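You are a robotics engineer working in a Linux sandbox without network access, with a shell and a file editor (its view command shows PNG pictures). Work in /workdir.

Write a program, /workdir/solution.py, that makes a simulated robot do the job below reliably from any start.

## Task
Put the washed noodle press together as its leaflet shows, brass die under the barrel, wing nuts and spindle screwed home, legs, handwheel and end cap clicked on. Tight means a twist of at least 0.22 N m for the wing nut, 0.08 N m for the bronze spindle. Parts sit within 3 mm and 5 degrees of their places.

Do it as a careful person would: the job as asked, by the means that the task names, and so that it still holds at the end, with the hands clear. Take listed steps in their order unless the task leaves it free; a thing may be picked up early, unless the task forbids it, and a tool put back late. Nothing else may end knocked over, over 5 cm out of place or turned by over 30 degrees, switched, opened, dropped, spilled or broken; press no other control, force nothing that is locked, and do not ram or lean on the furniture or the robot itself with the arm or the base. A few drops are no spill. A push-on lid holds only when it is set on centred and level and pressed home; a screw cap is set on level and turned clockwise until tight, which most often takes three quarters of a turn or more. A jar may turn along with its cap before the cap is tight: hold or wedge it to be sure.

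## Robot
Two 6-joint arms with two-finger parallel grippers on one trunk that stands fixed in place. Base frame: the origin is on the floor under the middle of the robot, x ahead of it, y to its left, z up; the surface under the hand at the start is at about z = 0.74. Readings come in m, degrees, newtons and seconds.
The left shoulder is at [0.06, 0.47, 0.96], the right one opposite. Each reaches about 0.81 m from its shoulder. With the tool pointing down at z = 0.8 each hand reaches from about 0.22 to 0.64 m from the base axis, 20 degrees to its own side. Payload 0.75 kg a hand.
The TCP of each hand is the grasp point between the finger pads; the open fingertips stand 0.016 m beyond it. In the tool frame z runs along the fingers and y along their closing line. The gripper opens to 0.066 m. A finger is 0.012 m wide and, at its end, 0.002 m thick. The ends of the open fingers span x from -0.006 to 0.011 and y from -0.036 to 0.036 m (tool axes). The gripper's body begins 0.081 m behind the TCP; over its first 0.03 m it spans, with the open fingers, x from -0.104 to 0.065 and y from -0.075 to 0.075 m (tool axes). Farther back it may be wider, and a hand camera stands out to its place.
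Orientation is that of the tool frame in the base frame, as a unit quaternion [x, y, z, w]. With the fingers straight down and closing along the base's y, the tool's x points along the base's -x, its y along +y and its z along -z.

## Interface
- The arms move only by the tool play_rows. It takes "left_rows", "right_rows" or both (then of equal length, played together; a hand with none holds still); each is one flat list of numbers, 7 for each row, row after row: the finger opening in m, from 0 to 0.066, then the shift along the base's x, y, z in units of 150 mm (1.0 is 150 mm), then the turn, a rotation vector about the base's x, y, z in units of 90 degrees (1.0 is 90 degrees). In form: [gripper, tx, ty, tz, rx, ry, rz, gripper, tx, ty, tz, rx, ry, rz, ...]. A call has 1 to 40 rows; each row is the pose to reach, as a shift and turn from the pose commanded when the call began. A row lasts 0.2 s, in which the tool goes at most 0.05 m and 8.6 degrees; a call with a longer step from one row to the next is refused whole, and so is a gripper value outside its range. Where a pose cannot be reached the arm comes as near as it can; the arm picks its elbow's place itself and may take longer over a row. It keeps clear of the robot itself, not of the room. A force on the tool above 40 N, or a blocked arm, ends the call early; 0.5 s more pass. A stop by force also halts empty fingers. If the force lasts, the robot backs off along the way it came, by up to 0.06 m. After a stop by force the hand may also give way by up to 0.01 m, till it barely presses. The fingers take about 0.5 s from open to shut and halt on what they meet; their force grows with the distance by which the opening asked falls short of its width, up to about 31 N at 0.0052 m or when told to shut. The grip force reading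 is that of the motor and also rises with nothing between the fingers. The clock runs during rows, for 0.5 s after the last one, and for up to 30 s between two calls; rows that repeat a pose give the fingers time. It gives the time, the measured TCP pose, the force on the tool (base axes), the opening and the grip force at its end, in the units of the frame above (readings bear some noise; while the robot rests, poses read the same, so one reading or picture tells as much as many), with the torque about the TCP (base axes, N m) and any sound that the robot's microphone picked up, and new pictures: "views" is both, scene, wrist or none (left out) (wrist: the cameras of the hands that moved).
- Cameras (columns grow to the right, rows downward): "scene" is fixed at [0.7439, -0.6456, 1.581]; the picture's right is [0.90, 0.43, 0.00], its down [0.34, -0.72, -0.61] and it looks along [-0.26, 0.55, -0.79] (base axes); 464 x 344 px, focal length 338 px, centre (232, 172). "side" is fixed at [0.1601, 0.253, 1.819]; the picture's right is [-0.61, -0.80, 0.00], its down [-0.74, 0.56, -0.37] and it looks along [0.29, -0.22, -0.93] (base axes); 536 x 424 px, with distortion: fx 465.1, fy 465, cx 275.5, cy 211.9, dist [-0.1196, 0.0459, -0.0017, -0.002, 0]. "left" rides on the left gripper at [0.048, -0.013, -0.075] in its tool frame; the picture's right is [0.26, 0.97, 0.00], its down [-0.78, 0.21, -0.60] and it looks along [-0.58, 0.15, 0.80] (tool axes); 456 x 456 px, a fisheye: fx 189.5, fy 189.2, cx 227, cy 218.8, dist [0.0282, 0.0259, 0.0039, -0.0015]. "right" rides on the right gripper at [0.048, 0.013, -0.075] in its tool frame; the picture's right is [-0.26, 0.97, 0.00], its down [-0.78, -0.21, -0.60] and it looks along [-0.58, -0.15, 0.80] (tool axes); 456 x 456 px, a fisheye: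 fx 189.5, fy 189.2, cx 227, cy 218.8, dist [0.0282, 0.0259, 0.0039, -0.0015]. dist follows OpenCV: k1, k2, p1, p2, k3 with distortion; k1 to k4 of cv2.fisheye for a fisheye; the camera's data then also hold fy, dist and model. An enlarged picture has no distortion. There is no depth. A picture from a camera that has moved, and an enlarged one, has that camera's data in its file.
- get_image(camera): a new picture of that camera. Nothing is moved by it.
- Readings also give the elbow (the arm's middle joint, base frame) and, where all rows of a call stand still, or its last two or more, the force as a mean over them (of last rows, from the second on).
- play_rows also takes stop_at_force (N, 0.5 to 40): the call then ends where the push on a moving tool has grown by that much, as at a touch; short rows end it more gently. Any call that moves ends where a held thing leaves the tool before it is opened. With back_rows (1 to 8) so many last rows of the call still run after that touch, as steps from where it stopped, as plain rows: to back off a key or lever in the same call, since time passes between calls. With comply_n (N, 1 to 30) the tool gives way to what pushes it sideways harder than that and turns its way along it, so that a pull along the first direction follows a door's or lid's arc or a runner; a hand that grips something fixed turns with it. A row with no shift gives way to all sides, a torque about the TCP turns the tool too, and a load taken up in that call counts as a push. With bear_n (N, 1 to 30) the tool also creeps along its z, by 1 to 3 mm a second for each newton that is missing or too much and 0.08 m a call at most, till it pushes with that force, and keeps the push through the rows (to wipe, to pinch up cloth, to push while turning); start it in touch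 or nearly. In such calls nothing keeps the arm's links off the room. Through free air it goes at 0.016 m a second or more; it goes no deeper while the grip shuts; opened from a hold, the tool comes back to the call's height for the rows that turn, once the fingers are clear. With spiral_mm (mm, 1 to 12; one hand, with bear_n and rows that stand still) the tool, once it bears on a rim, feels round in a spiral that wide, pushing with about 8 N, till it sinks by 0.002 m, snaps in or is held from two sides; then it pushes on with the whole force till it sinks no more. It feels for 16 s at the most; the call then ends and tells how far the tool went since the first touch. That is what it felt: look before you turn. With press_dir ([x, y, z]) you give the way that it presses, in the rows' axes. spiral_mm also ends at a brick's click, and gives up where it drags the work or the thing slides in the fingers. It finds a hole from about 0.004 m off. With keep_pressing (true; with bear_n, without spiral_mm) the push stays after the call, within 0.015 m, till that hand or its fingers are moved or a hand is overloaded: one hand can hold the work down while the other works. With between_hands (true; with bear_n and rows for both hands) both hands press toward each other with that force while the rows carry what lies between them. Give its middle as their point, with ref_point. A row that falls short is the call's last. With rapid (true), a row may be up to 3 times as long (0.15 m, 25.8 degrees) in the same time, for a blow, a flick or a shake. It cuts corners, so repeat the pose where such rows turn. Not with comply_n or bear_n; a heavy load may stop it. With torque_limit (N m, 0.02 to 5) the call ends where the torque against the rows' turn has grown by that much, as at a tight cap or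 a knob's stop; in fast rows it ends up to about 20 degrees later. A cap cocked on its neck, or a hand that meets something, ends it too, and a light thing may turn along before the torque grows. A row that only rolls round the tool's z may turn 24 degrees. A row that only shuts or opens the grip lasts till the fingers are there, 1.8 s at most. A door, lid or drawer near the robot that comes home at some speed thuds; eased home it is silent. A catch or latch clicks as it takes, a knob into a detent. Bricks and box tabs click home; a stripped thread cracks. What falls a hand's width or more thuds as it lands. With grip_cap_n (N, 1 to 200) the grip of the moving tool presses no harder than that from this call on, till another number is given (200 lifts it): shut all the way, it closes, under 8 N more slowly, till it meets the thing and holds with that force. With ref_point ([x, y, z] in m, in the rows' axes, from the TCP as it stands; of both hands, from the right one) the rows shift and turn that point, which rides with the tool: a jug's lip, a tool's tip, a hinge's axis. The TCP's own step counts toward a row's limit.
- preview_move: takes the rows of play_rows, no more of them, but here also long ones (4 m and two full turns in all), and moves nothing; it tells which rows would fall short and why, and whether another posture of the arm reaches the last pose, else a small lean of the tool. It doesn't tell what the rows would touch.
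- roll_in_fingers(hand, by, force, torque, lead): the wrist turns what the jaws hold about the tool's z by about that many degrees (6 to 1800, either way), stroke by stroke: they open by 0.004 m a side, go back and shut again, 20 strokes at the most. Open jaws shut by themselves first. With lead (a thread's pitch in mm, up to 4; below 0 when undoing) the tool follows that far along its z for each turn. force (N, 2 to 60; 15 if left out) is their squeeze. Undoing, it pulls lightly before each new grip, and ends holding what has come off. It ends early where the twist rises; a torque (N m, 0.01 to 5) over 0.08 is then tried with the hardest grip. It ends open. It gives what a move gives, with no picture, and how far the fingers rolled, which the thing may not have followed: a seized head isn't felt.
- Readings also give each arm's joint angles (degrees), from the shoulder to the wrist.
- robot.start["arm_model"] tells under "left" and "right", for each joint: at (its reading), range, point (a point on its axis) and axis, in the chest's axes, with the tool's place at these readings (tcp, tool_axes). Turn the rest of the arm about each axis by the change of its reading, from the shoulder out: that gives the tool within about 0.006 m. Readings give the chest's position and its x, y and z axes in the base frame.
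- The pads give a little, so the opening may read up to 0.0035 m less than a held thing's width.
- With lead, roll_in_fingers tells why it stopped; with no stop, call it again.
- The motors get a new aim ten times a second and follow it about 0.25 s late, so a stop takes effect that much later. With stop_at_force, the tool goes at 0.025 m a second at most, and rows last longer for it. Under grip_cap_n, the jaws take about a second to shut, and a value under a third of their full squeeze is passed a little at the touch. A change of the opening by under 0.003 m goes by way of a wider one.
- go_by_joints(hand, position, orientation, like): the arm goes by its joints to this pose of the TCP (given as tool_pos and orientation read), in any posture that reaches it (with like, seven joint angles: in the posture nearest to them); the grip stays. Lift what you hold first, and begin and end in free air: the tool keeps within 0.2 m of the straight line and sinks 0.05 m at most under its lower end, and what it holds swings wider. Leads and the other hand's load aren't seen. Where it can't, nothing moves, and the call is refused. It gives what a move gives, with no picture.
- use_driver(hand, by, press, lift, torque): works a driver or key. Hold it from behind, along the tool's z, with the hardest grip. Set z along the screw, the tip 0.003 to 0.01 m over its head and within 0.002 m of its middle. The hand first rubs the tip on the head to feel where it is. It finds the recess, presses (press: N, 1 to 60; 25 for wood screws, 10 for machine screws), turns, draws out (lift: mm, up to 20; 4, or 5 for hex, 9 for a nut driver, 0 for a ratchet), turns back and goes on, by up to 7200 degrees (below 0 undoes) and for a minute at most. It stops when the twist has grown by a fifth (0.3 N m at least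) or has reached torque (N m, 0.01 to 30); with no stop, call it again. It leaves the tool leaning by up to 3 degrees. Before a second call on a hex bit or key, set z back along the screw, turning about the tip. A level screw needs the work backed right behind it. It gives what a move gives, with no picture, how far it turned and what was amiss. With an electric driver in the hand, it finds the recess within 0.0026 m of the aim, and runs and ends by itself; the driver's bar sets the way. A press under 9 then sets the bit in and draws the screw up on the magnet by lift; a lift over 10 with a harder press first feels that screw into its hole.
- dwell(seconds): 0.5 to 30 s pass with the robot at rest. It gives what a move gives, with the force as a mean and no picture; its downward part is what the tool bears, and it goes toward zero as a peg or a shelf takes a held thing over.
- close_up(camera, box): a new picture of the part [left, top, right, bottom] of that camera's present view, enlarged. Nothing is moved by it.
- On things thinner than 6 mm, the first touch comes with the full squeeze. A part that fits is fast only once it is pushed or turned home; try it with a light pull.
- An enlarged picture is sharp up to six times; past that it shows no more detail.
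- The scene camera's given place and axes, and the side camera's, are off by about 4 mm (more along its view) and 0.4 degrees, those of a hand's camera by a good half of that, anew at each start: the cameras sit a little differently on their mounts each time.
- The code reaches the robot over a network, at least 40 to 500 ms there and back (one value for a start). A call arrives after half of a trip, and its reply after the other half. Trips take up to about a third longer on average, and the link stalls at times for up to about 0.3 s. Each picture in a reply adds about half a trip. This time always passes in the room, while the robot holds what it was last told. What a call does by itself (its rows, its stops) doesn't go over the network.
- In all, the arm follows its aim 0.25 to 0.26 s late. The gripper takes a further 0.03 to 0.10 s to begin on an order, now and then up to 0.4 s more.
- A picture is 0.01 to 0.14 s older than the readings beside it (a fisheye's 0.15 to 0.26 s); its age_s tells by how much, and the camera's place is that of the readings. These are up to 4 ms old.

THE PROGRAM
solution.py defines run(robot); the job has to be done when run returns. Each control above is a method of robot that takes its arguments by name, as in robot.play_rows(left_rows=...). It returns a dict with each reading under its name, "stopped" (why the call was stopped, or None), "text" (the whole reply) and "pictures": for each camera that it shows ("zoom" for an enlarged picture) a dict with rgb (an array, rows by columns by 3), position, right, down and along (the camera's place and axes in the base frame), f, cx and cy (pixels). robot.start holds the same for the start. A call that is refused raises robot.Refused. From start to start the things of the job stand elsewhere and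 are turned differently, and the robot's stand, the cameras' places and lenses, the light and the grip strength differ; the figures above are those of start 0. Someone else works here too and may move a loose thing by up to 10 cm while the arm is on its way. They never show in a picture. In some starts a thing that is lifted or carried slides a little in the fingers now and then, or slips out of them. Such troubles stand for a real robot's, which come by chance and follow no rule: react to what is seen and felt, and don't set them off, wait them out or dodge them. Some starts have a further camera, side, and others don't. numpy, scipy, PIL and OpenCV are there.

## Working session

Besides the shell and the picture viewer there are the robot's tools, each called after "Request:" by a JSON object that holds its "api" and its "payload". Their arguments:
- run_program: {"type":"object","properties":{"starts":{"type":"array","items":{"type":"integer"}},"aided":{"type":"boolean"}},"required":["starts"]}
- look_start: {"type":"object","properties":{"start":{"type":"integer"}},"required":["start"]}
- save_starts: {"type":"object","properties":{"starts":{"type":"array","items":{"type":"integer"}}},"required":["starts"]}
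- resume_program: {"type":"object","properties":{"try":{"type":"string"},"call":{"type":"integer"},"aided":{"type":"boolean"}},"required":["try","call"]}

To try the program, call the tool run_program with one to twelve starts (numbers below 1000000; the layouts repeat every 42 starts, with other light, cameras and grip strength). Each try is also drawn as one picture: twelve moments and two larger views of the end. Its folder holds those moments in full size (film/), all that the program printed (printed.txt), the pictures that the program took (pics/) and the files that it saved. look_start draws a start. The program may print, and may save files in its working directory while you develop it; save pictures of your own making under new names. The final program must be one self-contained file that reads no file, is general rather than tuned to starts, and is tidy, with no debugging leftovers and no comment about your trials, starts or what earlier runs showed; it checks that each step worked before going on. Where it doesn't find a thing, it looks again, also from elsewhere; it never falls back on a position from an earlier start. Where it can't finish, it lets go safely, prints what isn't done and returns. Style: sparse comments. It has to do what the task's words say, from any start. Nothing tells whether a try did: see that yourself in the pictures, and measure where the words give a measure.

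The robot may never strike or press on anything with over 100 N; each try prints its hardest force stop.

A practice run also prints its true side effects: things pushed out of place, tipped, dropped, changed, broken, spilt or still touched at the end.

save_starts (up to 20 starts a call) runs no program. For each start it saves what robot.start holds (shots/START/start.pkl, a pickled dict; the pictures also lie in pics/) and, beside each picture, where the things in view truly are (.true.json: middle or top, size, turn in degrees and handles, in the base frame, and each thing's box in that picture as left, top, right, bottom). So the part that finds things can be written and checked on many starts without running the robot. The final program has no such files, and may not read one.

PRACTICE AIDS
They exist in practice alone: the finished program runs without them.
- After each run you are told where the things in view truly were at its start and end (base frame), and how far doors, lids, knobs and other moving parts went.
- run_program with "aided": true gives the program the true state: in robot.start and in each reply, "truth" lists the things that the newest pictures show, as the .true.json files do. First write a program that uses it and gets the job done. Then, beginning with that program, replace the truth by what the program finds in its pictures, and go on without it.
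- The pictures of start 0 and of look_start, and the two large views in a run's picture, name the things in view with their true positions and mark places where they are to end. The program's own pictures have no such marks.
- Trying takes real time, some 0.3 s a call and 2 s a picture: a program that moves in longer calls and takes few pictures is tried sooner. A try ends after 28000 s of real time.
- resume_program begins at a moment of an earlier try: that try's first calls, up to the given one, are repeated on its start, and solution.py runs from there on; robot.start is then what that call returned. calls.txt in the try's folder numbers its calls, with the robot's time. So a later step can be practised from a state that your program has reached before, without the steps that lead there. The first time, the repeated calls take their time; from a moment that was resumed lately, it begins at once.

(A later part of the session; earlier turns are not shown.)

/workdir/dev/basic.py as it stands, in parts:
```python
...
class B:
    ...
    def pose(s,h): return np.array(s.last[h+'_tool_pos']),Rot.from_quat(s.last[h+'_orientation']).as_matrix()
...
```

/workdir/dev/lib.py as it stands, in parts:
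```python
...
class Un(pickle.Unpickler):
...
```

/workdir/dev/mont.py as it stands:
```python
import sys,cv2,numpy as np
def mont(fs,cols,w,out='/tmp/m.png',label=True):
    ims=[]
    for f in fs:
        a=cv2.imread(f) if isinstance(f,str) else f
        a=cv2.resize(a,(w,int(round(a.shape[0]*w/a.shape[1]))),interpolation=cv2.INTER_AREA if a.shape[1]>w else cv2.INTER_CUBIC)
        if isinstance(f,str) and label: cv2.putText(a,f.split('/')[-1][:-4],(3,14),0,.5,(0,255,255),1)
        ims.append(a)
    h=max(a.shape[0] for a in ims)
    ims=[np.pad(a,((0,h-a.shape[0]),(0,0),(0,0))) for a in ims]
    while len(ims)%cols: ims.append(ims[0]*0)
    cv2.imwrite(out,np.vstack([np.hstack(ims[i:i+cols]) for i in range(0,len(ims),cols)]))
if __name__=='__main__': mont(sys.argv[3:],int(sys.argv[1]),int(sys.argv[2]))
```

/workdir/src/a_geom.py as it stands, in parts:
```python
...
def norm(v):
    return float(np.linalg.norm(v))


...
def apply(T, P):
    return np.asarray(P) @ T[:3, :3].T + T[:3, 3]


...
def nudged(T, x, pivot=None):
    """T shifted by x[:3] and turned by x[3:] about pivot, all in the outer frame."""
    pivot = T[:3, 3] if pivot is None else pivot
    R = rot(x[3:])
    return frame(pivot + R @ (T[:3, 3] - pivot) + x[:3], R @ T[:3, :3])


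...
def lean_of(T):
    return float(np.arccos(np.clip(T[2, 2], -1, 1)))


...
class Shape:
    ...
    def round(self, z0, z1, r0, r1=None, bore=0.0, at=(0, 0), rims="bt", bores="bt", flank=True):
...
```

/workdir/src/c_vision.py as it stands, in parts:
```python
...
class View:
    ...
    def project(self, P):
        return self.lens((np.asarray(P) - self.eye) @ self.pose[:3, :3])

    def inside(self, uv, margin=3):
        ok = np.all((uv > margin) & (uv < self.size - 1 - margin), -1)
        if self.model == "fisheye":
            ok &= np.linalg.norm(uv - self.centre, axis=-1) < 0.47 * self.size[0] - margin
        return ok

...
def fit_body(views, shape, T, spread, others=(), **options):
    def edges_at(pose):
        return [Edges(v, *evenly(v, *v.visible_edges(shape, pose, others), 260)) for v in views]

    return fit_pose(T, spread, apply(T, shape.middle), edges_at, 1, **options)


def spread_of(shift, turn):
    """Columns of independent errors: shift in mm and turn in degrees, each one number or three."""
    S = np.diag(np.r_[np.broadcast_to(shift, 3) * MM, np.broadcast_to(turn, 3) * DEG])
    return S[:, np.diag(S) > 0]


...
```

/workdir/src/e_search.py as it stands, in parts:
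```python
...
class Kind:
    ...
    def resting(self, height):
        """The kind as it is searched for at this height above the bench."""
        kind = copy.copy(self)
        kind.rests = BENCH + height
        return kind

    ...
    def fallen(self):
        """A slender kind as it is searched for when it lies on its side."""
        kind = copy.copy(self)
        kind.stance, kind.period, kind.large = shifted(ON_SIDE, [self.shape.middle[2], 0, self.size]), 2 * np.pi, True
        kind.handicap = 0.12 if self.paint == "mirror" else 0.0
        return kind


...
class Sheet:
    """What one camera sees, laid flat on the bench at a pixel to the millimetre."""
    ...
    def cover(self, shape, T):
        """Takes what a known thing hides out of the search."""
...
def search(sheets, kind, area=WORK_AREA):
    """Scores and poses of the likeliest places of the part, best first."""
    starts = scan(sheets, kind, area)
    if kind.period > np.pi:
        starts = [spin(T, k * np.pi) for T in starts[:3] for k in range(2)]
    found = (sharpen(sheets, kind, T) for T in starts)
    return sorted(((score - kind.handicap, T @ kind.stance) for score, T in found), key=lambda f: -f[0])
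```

Request:
{"api": "run_program", "payload": {"starts": [25,0,33,12]}}

```text
start 25: the program ran to its end; ended at 377 s after 229 calls; force stops 0; side effects: none; picture: runs/042_start25/film.png
truly, at the start (base frame, m): green press base middle [0.495, -0.008, 0.756], turned -90.0 degrees; white catch dish middle [0.365, 0.298, 0.754], turned 13.0 degrees; press table middle [0.589, 0.259, 0.807], turned -89.0 degrees; brass die middle [0.63, -0.066, 0.749], turned -107.0 degrees; black die middle [0.349, -0.058, 0.749], turned 71.0 degrees; white die middle [0.355, -0.129, 0.749], turned 165.0 degrees; orange seal middle [0.309, 0.07, 0.752], turned -89.0 degrees; steel barrel middle [0.381, 0.199, 0.775], turned -82.0 degrees; cream piston middle [0.436, -0.192, 0.778], turned -104.0 degrees; blue barrel lid middle [0.474, -0.274, 0.748], turned -82.0 degrees; green yoke middle [0.59, -0.238, 0.747], turned -85.0 degrees; steel leg middle [0.506, 0.34, 0.775], turned 175.0 degrees; steel leg middle [0.473, 0.182, 0.775], turned 94.0 degrees; steel leg middle [0.455, 0.253, 0.775], turned 3.0 degrees; steel leg middle [0.359, 0.003, 0.775], turned 5.0 degrees; wing nut middle [0.674, -0.299, 0.749], turned -126.0 degrees
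truly, at the end (base frame, m): green press base middle [0.495, -0.008, 0.756], turned -90.0 degrees; white catch dish middle [0.365, 0.298, 0.754], turned 13.0 degrees; press table middle [0.589, 0.259, 0.807], turned -89.0 degrees; brass die middle [0.63, -0.066, 0.749], turned -107.0 degrees; black die middle [0.296, -0.095, 0.749], turned 49.0 degrees; white die middle [0.355, -0.129, 0.749], turned 165.0 degrees; orange seal middle [0.309, 0.07, 0.752], turned -89.0 degrees; steel barrel middle [0.381, 0.199, 0.775], turned -82.0 degrees; cream piston middle [0.436, -0.192, 0.778], turned -104.0 degrees; blue barrel lid middle [0.474, -0.274, 0.748], turned -82.0 degrees; green yoke middle [0.59, -0.238, 0.747], turned -85.0 degrees; steel leg middle [0.496, 0.031, 0.791], turned 126.0 degrees; steel leg middle [0.561, 0.072, 0.792], turned 43.0 degrees; steel leg middle [0.489, 0.072, 0.792], turned -56.0 degrees; steel leg middle [0.323, -0.064, 0.751], turned 37.0 degrees; wing nut middle [0.674, -0.299, 0.749], turned -126.0 degrees
leg: it has slipped out of the fingers
leg 0 ok
leg: it has slipped out of the fingers
leg 1 lost
leg: it has slipped out of the fingers
leg 2 ok

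start 0: the program ran to its end; ended at 363 s after 186 calls; force stops 0; side effects: none; picture: runs/042_start0/film.png
truly, at the start (base frame, m): green press base middle [0.539, -0.014, 0.756], turned 6.0 degrees; white catch dish middle [0.345, 0.292, 0.754], turned -90.0 degrees; press table middle [0.584, 0.266, 0.807], turned -90.0 degrees; brass die middle [0.332, 0.028, 0.749], turned -100.0 degrees; black die middle [0.368, -0.051, 0.749], turned -59.0 degrees; white die middle [0.319, -0.162, 0.749], turned 93.0 degrees; orange seal middle [0.306, 0.111, 0.752], turned -83.0 degrees; steel barrel middle [0.352, 0.195, 0.775], turned -85.0 degrees; cream piston middle [0.468, -0.157, 0.778], turned -93.0 degrees; blue barrel lid middle [0.498, -0.235, 0.748], turned -84.0 degrees; green yoke middle [0.617, -0.209, 0.747], turned -82.0 degrees; steel leg middle [0.385, 0.364, 0.775], turned 67.0 degrees; steel leg middle [0.492, 0.226, 0.775], turned -46.0 degrees; steel leg middle [0.466, 0.164, 0.775], turned -92.0 degrees; steel leg middle [0.389, 0.05, 0.775], turned 47.0 degrees; wing nut middle [0.332, -0.231, 0.749], turned -157.0 degrees
truly, at the end (base frame, m): green press base middle [0.539, -0.014, 0.756], turned 6.0 degrees; white catch dish middle [0.345, 0.292, 0.754], turned -90.0 degrees; press table middle [0.584, 0.266, 0.807], turned -90.0 degrees; brass die middle [0.332, 0.028, 0.749], turned -100.0 degrees; black die middle [0.368, -0.051, 0.749], turned -59.0 degrees; white die middle [0.319, -0.162, 0.749], turned 93.0 degrees; orange seal middle [0.306, 0.111, 0.752], turned -83.0 degrees; steel barrel middle [0.352, 0.195, 0.775], turned -85.0 degrees; cream piston middle [0.468, -0.157, 0.778], turned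 -93.0 degrees; blue barrel lid middle [0.498, -0.235, 0.748], turned -84.0 degrees; green yoke middle [0.617, -0.209, 0.747], turned -82.0 degrees; steel leg middle [0.5, 0.087, 0.759], turned 137.0 degrees; steel leg middle [0.502, 0.139, 0.751], turned -134.0 degrees; steel leg middle [0.612, 0.059, 0.792], turned -158.0 degrees; steel leg middle [0.523, 0.011, 0.769], turned -93.0 degrees; wing nut middle [0.332, -0.231, 0.749], turned -157.0 degrees
leg: it has slipped out of the fingers
leg 0 lost
leg: it has slipped out of the fingers
leg 1 ok
leg: it has slipped out of the fingers
leg 2 lost

start 33: the program ran to its end; ended at 289 s after 144 calls; force stops 0; side effects: none; picture: runs/042_start33/film.png
truly, at the start (base frame, m): green press base middle [0.467, -0.005, 0.756], turned -89.0 degrees; white catch dish middle [0.341, 0.31, 0.754], turned -162.0 degrees; press table middle [0.577, 0.27, 0.807], turned -100.0 degrees; brass die middle [0.307, 0.035, 0.749], turned 78.0 degrees; black die middle [0.318, -0.042, 0.749], turned 145.0 degrees; white die middle [0.325, -0.236, 0.749], turned 74.0 degrees; orange seal middle [0.308, 0.129, 0.752], turned -100.0 degrees; steel barrel middle [0.611, -0.033, 0.775], turned 98.0 degrees; cream piston middle [0.421, -0.208, 0.778], turned 38.0 degrees; blue barrel lid middle [0.52, -0.171, 0.748], turned -65.0 degrees; green yoke middle [0.614, -0.216, 0.747], turned -81.0 degrees; steel leg middle [0.476, 0.338, 0.775], turned -172.0 degrees; steel leg middle [0.437, 0.277, 0.775], turned 99.0 degrees; steel leg middle [0.377, 0.18, 0.775], turned -64.0 degrees; steel leg middle [0.466, 0.147, 0.775], turned -1.0 degrees; wing nut middle [0.6, -0.105, 0.749], turned -163.0 degrees
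truly, at the end (base frame, m): green press base middle [0.467, -0.005, 0.756], turned -89.0 degrees; white catch dish middle [0.341, 0.31, 0.754], turned -162.0 degrees; press table middle [0.577, 0.27, 0.807], turned -100.0 degrees; brass die middle [0.307, 0.035, 0.749], turned 78.0 degrees; black die middle [0.318, -0.042, 0.749], turned 145.0 degrees; white die middle [0.325, -0.236, 0.749], turned 74.0 degrees; orange seal middle [0.308, 0.129, 0.752], turned -100.0 degrees; steel barrel middle [0.611, -0.033, 0.775], turned 98.0 degrees; cream piston middle [0.421, -0.208, 0.778], turned 38.0 degrees; blue barrel lid middle [0.52, -0.171, 0.748], turned -65.0 degrees; green yoke middle [0.614, -0.216, 0.747], turned -81.0 degrees; steel leg middle [0.492, -0.024, 0.769], turned 104.0 degrees; steel leg middle [0.437, 0.277, 0.775], turned 99.0 degrees; steel leg middle [0.453, 0.016, 0.767], turned 149.0 degrees; steel leg middle [0.499, 0.023, 0.771], turned -168.0 degrees; wing nut middle [0.6, -0.105, 0.749], turned -163.0 degrees
leg: it has slipped out of the fingers
leg 0 lost
leg: it has slipped out of the fingers
leg 1 lost
leg: it has slipped out of the fingers
leg 2 lost

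start 12: the program ran to its end; ended at 244 s after 158 calls; force stops 0; side effects: none; picture: runs/042_start12/film.png
truly, at the start (base frame, m): green press base middle [0.499, -0.002, 0.756], turned -96.0 degrees; white catch dish middle [0.374, 0.307, 0.754], turned -66.0 degrees; press table middle [0.596, 0.256, 0.807], turned -87.0 degrees; brass die middle [0.312, 0.018, 0.749], turned -77.0 degrees; black die middle [0.349, -0.062, 0.749], turned -94.0 degrees; white die middle [0.313, -0.132, 0.749], turned -28.0 degrees; orange seal middle [0.297, 0.1, 0.752], turned -95.0 degrees; steel barrel middle [0.354, 0.204, 0.775], turned -90.0 degrees; cream piston middle [0.679, -0.299, 0.778], turned -62.0 degrees; blue barrel lid middle [0.516, -0.245, 0.748], turned -96.0 degrees; green yoke middle [0.598, -0.218, 0.747], turned -90.0 degrees; steel leg middle [0.509, 0.241, 0.775], turned 58.0 degrees; steel leg middle [0.492, 0.184, 0.775], turned -123.0 degrees; steel leg middle [0.295, 0.221, 0.775], turned 17.0 degrees; steel leg middle [0.385, 0.146, 0.775], turned -79.0 degrees; wing nut middle [0.491, -0.168, 0.749], turned -167.0 degrees
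truly, at the end (base frame, m): green press base middle [0.499, -0.002, 0.756], turned -96.0 degrees; white catch dish middle [0.374, 0.307, 0.754], turned -66.0 degrees; press table middle [0.596, 0.256, 0.807], turned -87.0 degrees; brass die middle [0.312, 0.018, 0.749], turned -77.0 degrees; black die middle [0.349, -0.062, 0.749], turned -94.0 degrees; white die middle [0.313, -0.132, 0.749], turned -28.0 degrees; orange seal middle [0.297, 0.1, 0.752], turned -95.0 degrees; steel barrel middle [0.354, 0.204, 0.775], turned -90.0 degrees; cream piston middle [0.679, -0.299, 0.778], turned -62.0 degrees; blue barrel lid middle [0.516, -0.245, 0.748], turned -96.0 degrees; green yoke middle [0.598, -0.218, 0.747], turned -90.0 degrees; steel leg middle [0.454, 0.06, 0.772], turned 132.0 degrees; steel leg middle [0.491, 0.038, 0.791], turned 163.0 degrees; steel leg middle [0.295, 0.221, 0.775], turned 17.0 degrees; steel leg middle [0.461, -0.003, 0.767], turned -114.0 degrees; wing nut middle [0.491, -0.168, 0.749], turned -167.0 degrees
leg: it has slipped out of the fingers
leg 0 lost
leg: it has slipped out of the fingers
leg 1 lost
leg: it has slipped out of the fingers
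leg 2 lost
```

```bash
cd /workdir && cp solution.py dev/x2.py; for s in 25 0 33 12; do echo == $s; grep -E "STEP|DROP|searched|PLAN|inspect|TROUBLE" runs/042_start$s/log.txt | awk '{k=$1" "$3; if(k==p){c++}else{c=0}; p=k; if(c<2) print}' | cut -c1-120; done
```

```text
== 25
41 70s === STEP 0
41 70s PLAN leg left 2.74 seat tilt 25.00 [0.359 -0.001] [0.561 0.069]
55 104s DROP [446.7 -7.4 790.0]
57 107s TROUBLE Setback('it has slipped out of the fingers') check_hold<drop<set_down<advance
64 114s searched leg 0.68 [345.8 -95.3 751.0] 0.00 lying
64 114s searched leg 0.65 [310.0 -46.2 751.0] 0.00 lying
83 124s searched leg 0.74 [346.2 -95.0 751.0] 0.00 lying
89 147s inspect leg 0.71 97 [0.2 -0.4 -2.4 -0.9 -0.7 -0.9]
89 147s PLAN leg left 3.04 seat tilt 25.00 [0.471 0.178] [0.561 0.069]
121 201s inspect leg 0.71 86 [-0.1 0.0 0.3 -0.3 -0.4 -0.0]
121 201s === STEP 1
121 201s PLAN leg left 11.59 rest tilt 5.00 [0.454 0.248] [0.370 0.050]
135 236s DROP [481.8 73.3 790.0]
137 238s TROUBLE Setback('it has slipped out of the fingers') check_hold<drop<set_down<advance
144 244s searched leg 0.68 [517.4 122.5 751.0] 0.00 lying
144 244s searched leg 0.67 [493.9 123.1 740.0] 0.00 
150 254s inspect leg 0.06 136 [1.5 2.4 0.6 0.4 0.9 -0.0]
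169 259s searched leg 0.68 [516.1 121.1 751.0] 0.00 lying
169 259s searched leg 0.61 [372.8 428.4 740.0] 0.00 
169 259s === STEP 2
169 259s PLAN leg left 2.45 seat tilt 15.00 [0.504 0.335] [0.489 0.069]
181 296s DROP [496.3 28.1 790.0]
183 299s TROUBLE Setback('it has slipped out of the fingers') check_hold<drop<set_down<advance
190 305s searched leg 0.71 [517.5 124.4 751.0] 0.00 lying
196 315s inspect leg 0.58 127 [-0.2 -5.2 -1.4 0.0 -0.5 -5.1]
196 315s PLAN leg left 37.39 seat tilt 60.00 [0.518 0.124] [0.489 0.069]
229 377s inspect leg 0.68 81 [-0.1 0.7 0.1 0.5 -0.5 0.0]
== 0
38 76s === STEP 0
38 76s PLAN leg right 8.72 seat tilt 50.00 [0.386 0.049] [0.617 -0.015]
50 118s DROP [485.1 5.7 790.0]
52 121s TROUBLE Setback('it has slipped out of the fingers') check_hold<drop<set_down<advance
59 129s searched leg 0.57 [453.0 -116.7 759.0] 0.00 
59 129s searched leg 0.56 [491.0 -138.7 740.0] 0.00 
75 139s searched leg 0.57 [477.8 399.9 740.0] 0.00 
75 139s searched leg 0.57 [501.6 398.6 740.0] 0.00 
75 139s === STEP 1
75 139s PLAN leg left 5.26 seat tilt 40.00 [0.490 0.225] [0.610 0.057]
87 184s DROP [530.4 14.8 790.0]
89 187s TROUBLE Setback('it has slipped out of the fingers') check_hold<drop<set_down<advance
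96 195s searched leg 0.63 [474.3 162.0 751.0] 0.00 lying
96 195s searched leg 0.57 [477.7 118.6 740.0] 0.00 
112 206s searched leg 0.71 [475.5 163.1 751.0] 0.00 lying
118 232s inspect leg 0.62 43 [-1.2 -2.0 1.0 0.8 0.9 0.3]
118 232s PLAN leg left 5.36 seat tilt 40.00 [0.464 0.162] [0.610 0.057]
148 292s inspect leg 0.55 67 [-0.5 0.8 0.6 0.8 0.4 -0.0]
148 292s === STEP 2
148 292s PLAN leg left 3.78 seat tilt 30.00 [0.383 0.362] [0.457 -0.031]
161 333s DROP [510.5 47.5 790.0]
163 336s TROUBLE Setback('it has slipped out of the fingers') check_hold<drop<set_down<advance
170 344s searched leg 0.62 [465.2 112.4 740.0] 0.00 
170 344s searched leg 0.57 [530.2 91.4 740.0] 0.00 
186 354s searched leg 0.61 [506.6 66.1 759.0] 0.00 
186 354s searched leg 0.58 [501.6 398.6 740.0] 0.00 
== 33
36 77s === STEP 0
36 77s PLAN leg left 2.50 seat tilt 20.00 [0.468 0.147] [0.535 0.076]
50 113s DROP [469.0 65.0 790.0]
52 118s TROUBLE Setback('it has slipped out of the fingers') check_hold<drop<set_down<advance
59 126s searched leg 0.61 [448.8 103.9 740.0] 0.00 
59 126s searched leg 0.61 [480.8 104.9 740.0] 0.00 
73 137s searched leg 0.57 [465.0 418.8 740.0] 0.00 
73 137s searched leg 0.55 [339.9 369.5 740.0] 0.00 
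73 137s === STEP 1
73 137s PLAN leg right 9.60 seat tilt 50.00 [0.380 0.179] [0.537 -0.084]
86 190s DROP [434.4 67.1 790.0]
88 194s TROUBLE Setback('it has slipped out of the fingers') check_hold<drop<set_down<advance
95 204s searched leg 0.54 [374.5 -36.3 740.0] 0.00 
95 204s searched leg 0.53 [369.5 -19.3 740.0] 0.00 
109 216s searched leg 0.57 [464.3 418.2 740.0] 0.00 
109 216s searched leg 0.56 [339.9 369.4 740.0] 0.00 
109 216s === STEP 2
109 216s PLAN leg left 2.34 seat tilt 10.00 [0.478 0.338] [0.463 0.075]
121 260s DROP [470.6 30.1 790.0]
123 263s TROUBLE Setback('it has slipped out of the fingers') check_hold<drop<set_down<advance
130 271s searched leg 0.60 [587.4 10.5 740.0] 0.00 
130 271s searched leg 0.59 [564.4 -42.5 740.0] 0.00 
144 282s searched leg 0.58 [464.3 418.2 740.0] 0.00 
144 282s searched leg 0.56 [367.3 387.2 740.0] 0.00 
== 12
39 70s === STEP 0
39 70s PLAN leg left 3.18 seat tilt 30.00 [0.487 0.190] [0.567 0.078]
52 102s DROP [492.3 45.4 790.0]
54 104s TROUBLE Setback('it has slipped out of the fingers') check_hold<drop<set_down<advance
61 111s searched leg 0.59 [485.6 125.9 740.0] 0.00 
61 111s searched leg 0.58 [423.6 120.9 740.0] 0.00 
77 122s searched leg 0.58 [374.1 430.0 740.0] 0.00 
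77 122s searched leg 0.56 [374.0 417.8 740.0] 0.00 
77 122s === STEP 1
77 122s PLAN leg right 6.46 seat tilt 45.00 [0.379 0.153] [0.551 -0.082]
89 162s DROP [449.8 61.4 790.0]
91 164s TROUBLE Setback('it has slipped out of the fingers') check_hold<drop<set_down<advance
98 172s searched leg 0.55 [391.1 -29.4 740.0] 0.00 
98 172s searched leg 0.53 [377.1 -62.4 740.0] 0.00 
114 182s searched leg 0.60 [466.8 42.0 759.0] 0.00 
114 182s searched leg 0.58 [373.7 429.0 740.0] 0.00 
114 182s === STEP 2
114 182s PLAN leg left 2.21 seat tilt 15.00 [0.505 0.247] [0.496 0.085]
127 216s DROP [496.9 77.5 790.0]
129 218s TROUBLE Setback('it has slipped out of the fingers') check_hold<drop<set_down<advance
136 226s searched leg 0.57 [486.3 128.7 740.0] 0.00 
136 226s searched leg 0.56 [648.3 13.7 740.0] 0.00 
142 234s inspect leg 0.14 137 [1.8 -5.4 1.3 -3.4 -4.6 -0.0]
158 242s searched leg 0.58 [374.1 430.1 740.0] 0.00 
158 242s searched leg 0.56 [373.7 416.9 740.0] 0.00 
```

```bash
cd /workdir && cat > dev/s43.py <<'E'
from lib import *
os.chdir('/tmp')
def ld(s,c):
    with open(f'/workdir/runs/042_start{s}/dbg/search_{c}.pkl','rb') as f: u=Un(f); u.robot=None; return u.load()
CASES=[(33,59,(.499,.023,.771)),(33,95,(.453,.016,.767)),(33,130,(.492,-.024,.769)),(12,61,(.491,.038,.791)),(12,98,(.461,-.003,.767)),(12,136,(.454,.06,.772)),(0,59,(.523,.011,.769)),(0,170,(.5,.087,.759))]
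if __name__=='__main__':
  ims=[]
  for s,c,P in CASES:
    groups,thing,area,things,base=ld(s,c); P=np.array(P)
    vs=[v for v in groups[0] if v.inside(v.project(P[None]),40)[0]]; v=vs[0]; u=v.project(P[None])[0].astype(int); r=int(v.focal[0]*.07/norm(P-v.eye))
    ims.append(cv2.resize(v.rgb[max(u[1]-r,0):u[1]+r,max(u[0]-r,0):u[0]+r,::-1],(380,380)))
  mont(ims,4,380)
E
python3 dev/s43.py
```

```text
(no output)
```

View /tmp/m.png

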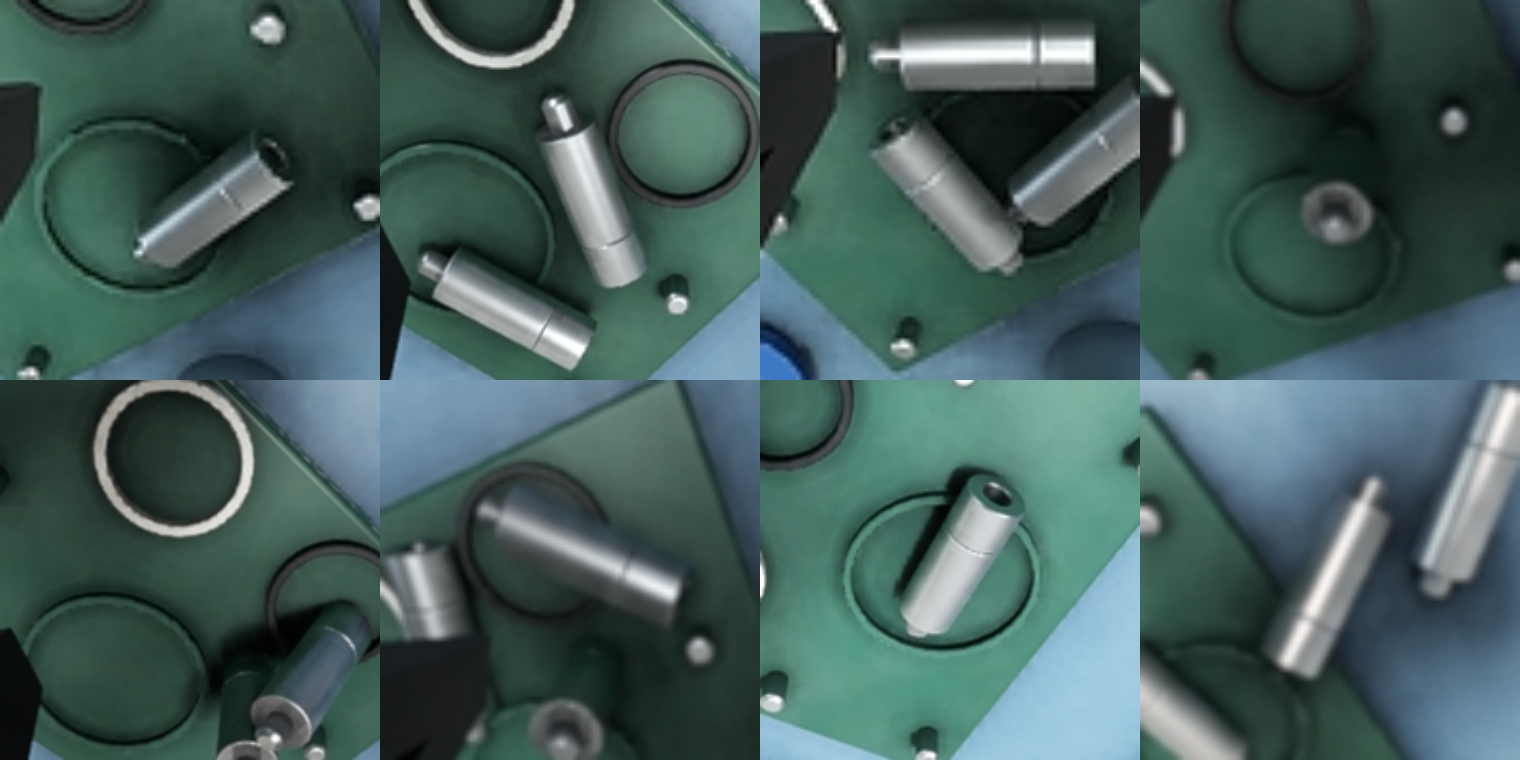

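```bash
cd /workdir && cat > dev/s44.py <<'E'
from s43 import *
TR={33:[(.499,.023,.771),(.453,.016,.767),(.492,-.024,.769)],12:[(.461,-.003,.767),(.454,.06,.772)],0:[(.523,.011,.769),(.5,.087,.759),(.502,.139,.751)],25:[(.323,-.064,.751),(.485,.12,.751)]}
for s in TR:
  for f in sorted(glob.glob(f'/workdir/runs/042_start{s}/dbg/search_*.pkl'),key=lambda f:int(f.split('_')[-1][:-4])):
    c=int(f.split('_')[-1][:-4]); groups,thing,area,things,base=ld(s,c); sheets=[Sheet(g) for g in groups if g]
    for sh in sheets:
        for t in things:
            if t is not base: sh.cover(*t.body)
    for paint in sys.argv[1].split(','):
        out=[]
        for h in(0,.018):
            k=KINDS['leg'].fallen.resting(h); k.paint=paint; k.handicap=0
            for sc,T in search(sheets,k,area):
                m=apply(T,k.shape.middle); d=min(norm(m-np.array(p)) for p in TR[s]); out.append((sc,d,h))
        out.sort(reverse=True)
        print(s,c,paint,'true',[(round(a,2),int(d*1000),h) for a,d,h in out if d<.02][:4],'false',[(round(a,2),int(d*1000)) for a,d,h in out if d>=.02][:2],flush=True)
E
python3 dev/s44.py mirror,steel
```

```text
33 59 mirror true [(0.71, 9, 0.018), (0.69, 9, 0.018)] false [(0.73, 27), (0.71, 26)]
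33 59 steel true [(0.73, 11, 0.018), (0.7, 9, 0.018), (0.69, 12, 0.018), (0.61, 15, 0.018)] false [(0.74, 26), (0.72, 26)]
33 73 mirror true [(0.6, 8, 0.018), (0.5, 6, 0.018)] false [(0.64, 188), (0.62, 184)]
33 73 steel true [(0.77, 8, 0.018), (0.65, 7, 0.018)] false [(0.77, 23), (0.65, 22)]
33 95 mirror true [(0.66, 11, 0.018), (0.48, 9, 0.018)] false [(0.7, 102), (0.7, 115)]
33 95 steel true [(0.83, 11, 0.018), (0.8, 7, 0.018), (0.79, 17, 0), (0.69, 11, 0.018)] false [(0.77, 30), (0.76, 31)]
33 109 mirror true [(0.66, 6, 0.018), (0.6, 8, 0.018), (0.54, 8, 0.018), (0.5, 6, 0.018)] false [(0.64, 188), (0.58, 94)]
33 109 steel true [(0.81, 7, 0.018), (0.79, 16, 0), (0.78, 8, 0.018), (0.71, 17, 0)] false [(0.77, 23), (0.65, 22)]
33 130 mirror true [(0.67, 7, 0.018), (0.67, 7, 0.018)] false [(0.71, 25), (0.7, 22)]
33 130 steel true [(0.83, 4, 0.018), (0.77, 3, 0.018), (0.73, 13, 0.018), (0.72, 6, 0.018)] false [(0.78, 23), (0.77, 26)]
33 144 mirror true [(0.68, 3, 0.018), (0.64, 19, 0), (0.54, 6, 0.018), (0.51, 18, 0)] false [(0.64, 188), (0.6, 95)]
33 144 steel true [(0.81, 3, 0.018), (0.78, 2, 0.018), (0.76, 5, 0.018), (0.74, 16, 0)] false [(0.76, 22), (0.64, 23)]
12 61 mirror true [] false [(0.65, 113), (0.65, 120)]
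12 61 steel true [] false [(0.38, 45), (0.37, 133)]
12 77 mirror true [] false [(0.64, 361), (0.58, 362)]
12 77 steel true [] false [(0.49, 271), (0.48, 294)]
12 98 mirror true [(0.58, 12, 0.018), (0.57, 19, 0.018), (0.56, 18, 0.018)] false [(0.62, 30), (0.6, 39)]
12 98 steel true [(0.45, 19, 0.018)] false [(0.59, 27), (0.58, 42)]
12 114 mirror true [(0.56, 14, 0.018)] false [(0.64, 361), (0.58, 362)]
12 114 steel true [] false [(0.62, 30), (0.62, 27)]
12 136 mirror true [] false [(0.68, 143), (0.68, 139)]
12 136 steel true [(0.63, 7, 0.018), (0.61, 8, 0.018), (0.59, 8, 0.018), (0.57, 7, 0.018)] false [(0.65, 21), (0.63, 21)]
12 158 mirror true [] false [(0.64, 361), (0.58, 363)]
12 158 steel true [(0.7, 8, 0.018), (0.66, 16, 0), (0.65, 8, 0.018), (0.64, 10, 0.018)] false [(0.63, 21), (0.59, 23)]
0 59 mirror true [] false [(0.61, 153), (0.6, 149)]
0 59 steel true [(0.76, 0, 0.018), (0.71, 10, 0.018), (0.7, 19, 0), (0.65, 19, 0)] false [(0.76, 21), (0.75, 22)]
0 75 mirror true [(0.7, 2, 0.018), (0.58, 7, 0.018)] false [(0.65, 266), (0.61, 287)]
0 75 steel true [(0.83, 2, 0.018), (0.79, 19, 0), (0.69, 12, 0.018)] false [(0.62, 20), (0.59, 26)]
0 96 mirror true [(0.75, 2, 0), (0.58, 6, 0)] false [(0.72, 20), (0.64, 55)]
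0 96 steel true [(0.85, 0, 0), (0.78, 19, 0.018), (0.77, 1, 0.018), (0.74, 19, 0.018)] false [(0.74, 22), (0.66, 29)]
0 112 mirror true [(0.83, 1, 0), (0.82, 19, 0.018), (0.66, 4, 0), (0.65, 18, 0.018)] false [(0.66, 267), (0.66, 23)]
0 112 steel true [(0.84, 2, 0.018), (0.83, 1, 0), (0.82, 19, 0.018), (0.79, 19, 0)] false [(0.69, 20), (0.66, 22)]
0 170 mirror true [(0.6, 11, 0.018), (0.6, 12, 0), (0.59, 13, 0.018), (0.59, 17, 0.018)] false [(0.61, 23), (0.6, 35)]
0 170 steel true [(0.78, 1, 0.018), (0.73, 11, 0.018), (0.72, 10, 0.018), (0.7, 12, 0)] false [(0.69, 21), (0.66, 22)]
0 186 mirror true [(0.66, 11, 0.018), (0.66, 11, 0.018), (0.66, 9, 0), (0.59, 15, 0.018)] false [(0.65, 23), (0.65, 20)]
0 186 steel true [(0.78, 19, 0), (0.78, 1, 0.018), (0.7, 8, 0), (0.69, 11, 0.018)] false [(0.61, 20), (0.6, 26)]
25 64 mirror true [] false [(0.62, 35), (0.61, 220)]
25 64 steel true [(0.88, 2, 0), (0.65, 5, 0)] false [(0.82, 20), (0.66, 21)]
25 83 mirror true [(0.86, 3, 0), (0.71, 2, 0)] false [(0.65, 29), (0.64, 29)]
25 83 steel true [] false [(0.5, 354), (0.46, 352)]
25 144 mirror true [(0.8, 5, 0), (0.72, 19, 0.018), (0.68, 3, 0), (0.66, 19, 0.018)] false [(0.67, 56), (0.67, 52)]
25 144 steel true [(0.81, 5, 0), (0.73, 19, 0.018), (0.7, 9, 0), (0.66, 18, 0.018)] false [(0.53, 25), (0.45, 23)]
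25 169 mirror true [(0.8, 6, 0), (0.63, 7, 0)] false [(0.59, 37), (0.57, 285)]
25 169 steel true [(0.84, 5, 0), (0.79, 18, 0.018), (0.68, 6, 0), (0.61, 18, 0.018)] false [(0.68, 21), (0.5, 353)]
25 190 mirror true [(0.83, 6, 0), (0.75, 19, 0.018), (0.64, 2, 0), (0.64, 19, 0.018)] false [(0.66, 60), (0.64, 229)]
25 190 steel true [(0.85, 6, 0), (0.76, 19, 0.018), (0.68, 8, 0), (0.66, 4, 0)] false [(0.44, 121), (0.44, 114)]
```

```bash
cd /workdir && grep -n "fallen\|slender" src/*.py | cut -c1-190 && cat > dev/s45.py <<'E'
from s43 import *
for s,c,P in CASES+[(25,64,(.323,-.064,.751)),(0,96,(.502,.139,.751))]:
    groups,thing,area,things,base=ld(s,c); P=np.array(P); sheets=[Sheet(g) for g in groups if g]
    for sh in sheets:
        for t in things:
            if t is not base: sh.cover(*t.body)
    k=KINDS['leg'].fallen.resting(.018*(P[2]>.755)); k.paint='steel'; k.handicap=0
    C=[(sc,T) for sc,T in search(sheets,k,area) if norm(apply(T,k.shape.middle)-P)<.02]
    if not C: print(s,c,'none'); continue
    sc,T=C[0]; m=apply(T,k.shape.middle); v=[v for v in groups[0] if v.inside(v.project(P[None]),40)[0]][:1]
    t0=time.time()
    starts=[nudged(nudged(T,np.r_[0,0,0,UP*turn],m),np.r_[T[:3,2]*along,T[:3,1]*slant*DEG],m) for turn in(0,np.pi) for slant in(-12,0,12) for along in(-.006,0,.006)]
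    cov=[(t.shape,t.pose,-.12*MM) for t in things]
    for doubt in(1,2):
        F=sorted((fit_body(v,k.shape,S,doubt*spread_of([1.5,1.5,3],4),cov) for S in starts),key=lambda f:-f.quality)
        print(s,c,round(sc,2),doubt,[(round(f.quality,2),f.count,((apply(f.pose,k.shape.middle)-P)/MM).round().tolist(),round(90-lean_of(f.pose)/DEG),round(f.pose[:3,2]@T[:3,2])) for f in F[:3]],round(time.time()-t0,1))
E
python3 dev/s45.py
```

```text
src/e_search.py:34:        self.slender, self.stance, self.handicap = high[2] > 4 * self.size, np.eye(4), 0.0
src/e_search.py:43:    def fallen(self):
src/e_search.py:44:        """A slender kind as it is searched for when it lies on its side."""
src/f_plan.py:230:    if KINDS[name].slender:
src/f_plan.py:340:            turned += [flat(*place, a * DEG) @ thing.kind.fallen.stance for a in (-45, 45)]
src/g_work.py:125:        for least, kind in itertools.product(bars, kinds + [kind.fallen for kind in kinds if kind.slender]):
src/g_work.py:218:        stances = [kind, kind.fallen][:1 + kind.slender]
src/g_work.py:606:            raise Setback("it has fallen out of its seat")
33 59 0.73 1 [(0.59, 39, [9.0, -0.0, -3.0], -10, -1), (0.58, 37, [9.0, 7.0, -2.0], -3, 1), (0.57, 40, [12.0, 1.0, -1.0], 8, -1)] 0.2
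33 59 0.73 2 [(0.63, 36, [7.0, 2.0, 2.0], -11, -1), (0.62, 37, [11.0, 4.0, -4.0], -15, 1), (0.61, 36, [7.0, 2.0, 2.0], -10, -1)] 0.4
33 95 0.8 1 [(0.58, 71, [-2.0, 6.0, -6.0], -5, 1), (0.54, 81, [-3.0, 5.0, -5.0], -3, 1), (0.53, 81, [-5.0, 4.0, -2.0], -2, 1)] 0.3
33 95 0.8 2 [(0.53, 80, [-2.0, 6.0, -6.0], -3, 1), (0.53, 73, [-2.0, 6.0, -7.0], -4, 1), (0.52, 80, [-3.0, 5.0, -4.0], -2, 1)] 0.6
33 130 0.77 1 [(0.7, 40, [3.0, -1.0, -0.0], -5, 1), (0.69, 41, [3.0, -1.0, -1.0], -3, 1), (0.68, 39, [0.0, -0.0, 3.0], -7, 1)] 0.2
33 130 0.77 2 [(0.71, 38, [5.0, -3.0, -5.0], -2, 1), (0.71, 40, [3.0, -1.0, 0.0], -3, 1), (0.7, 39, [2.0, -0.0, 2.0], -5, 1)] 0.4
12 61 none
12 98 none
12 136 0.63 1 [(0.46, 50, [-5.0, 5.0, -3.0], -8, 1), (0.43, 50, [-5.0, 4.0, -4.0], -7, 1), (0.42, 50, [-4.0, 5.0, -4.0], -5, 1)] 0.1
12 136 0.63 2 [(0.48, 46, [-9.0, 9.0, -11.0], -9, 1), (0.46, 47, [-8.0, 9.0, -12.0], -8, 1), (0.46, 46, [-9.0, 9.0, -10.0], -4, 1)] 0.4
0 59 0.76 1 [(0.71, 67, [2.0, 1.0, -5.0], -2, 1), (0.71, 65, [-1.0, -0.0, -2.0], -4, 1), (0.71, 68, [-4.0, -2.0, 3.0], -5, 1)] 0.3
0 59 0.76 2 [(0.71, 70, [2.0, 1.0, -6.0], -2, 1), (0.69, 67, [-0.0, -0.0, -2.0], -4, 1), (0.69, 67, [-0.0, 0.0, -3.0], -3, 1)] 0.6
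0 170 0.73 1 [(0.47, 45, [-3.0, -1.0, 5.0], -12, 1), (0.45, 42, [-5.0, 1.0, 9.0], -11, 1), (0.41, 41, [-9.0, 4.0, 14.0], -12, 1)] 0.1
0 170 0.73 2 [(0.5, 44, [-4.0, -0.0, 6.0], -11, 1), (0.45, 43, [-3.0, -0.0, 5.0], -12, 1), (0.44, 42, [2.0, -8.0, 11.0], 13, -1)] 0.4
25 64 0.88 1 [(0.75, 40, [1.0, -5.0, -4.0], -4, 1), (0.73, 43, [1.0, -1.0, 1.0], 3, 1), (0.72, 41, [1.0, -2.0, -0.0], 0, 1)] 0.1
25 64 0.88 2 [(0.76, 43, [1.0, -3.0, -1.0], 1, 1), (0.74, 42, [1.0, -1.0, 2.0], 3, 1), (0.74, 41, [1.0, -2.0, -0.0], 0, 1)] 0.3
0 96 0.85 1 [(0.67, 55, [2.0, -2.0, -7.0], 1, 1), (0.66, 53, [0.0, -1.0, -3.0], 1, 1), (0.63, 55, [1.0, -2.0, -4.0], 4, 1)] 0.3
0 96 0.85 2 [(0.69, 56, [2.0, -2.0, -7.0], 0, 1), (0.68, 56, [3.0, -2.0, -9.0], 3, 1), (0.68, 55, [3.0, -2.0, -9.0], 7, 1)] 0.5
```

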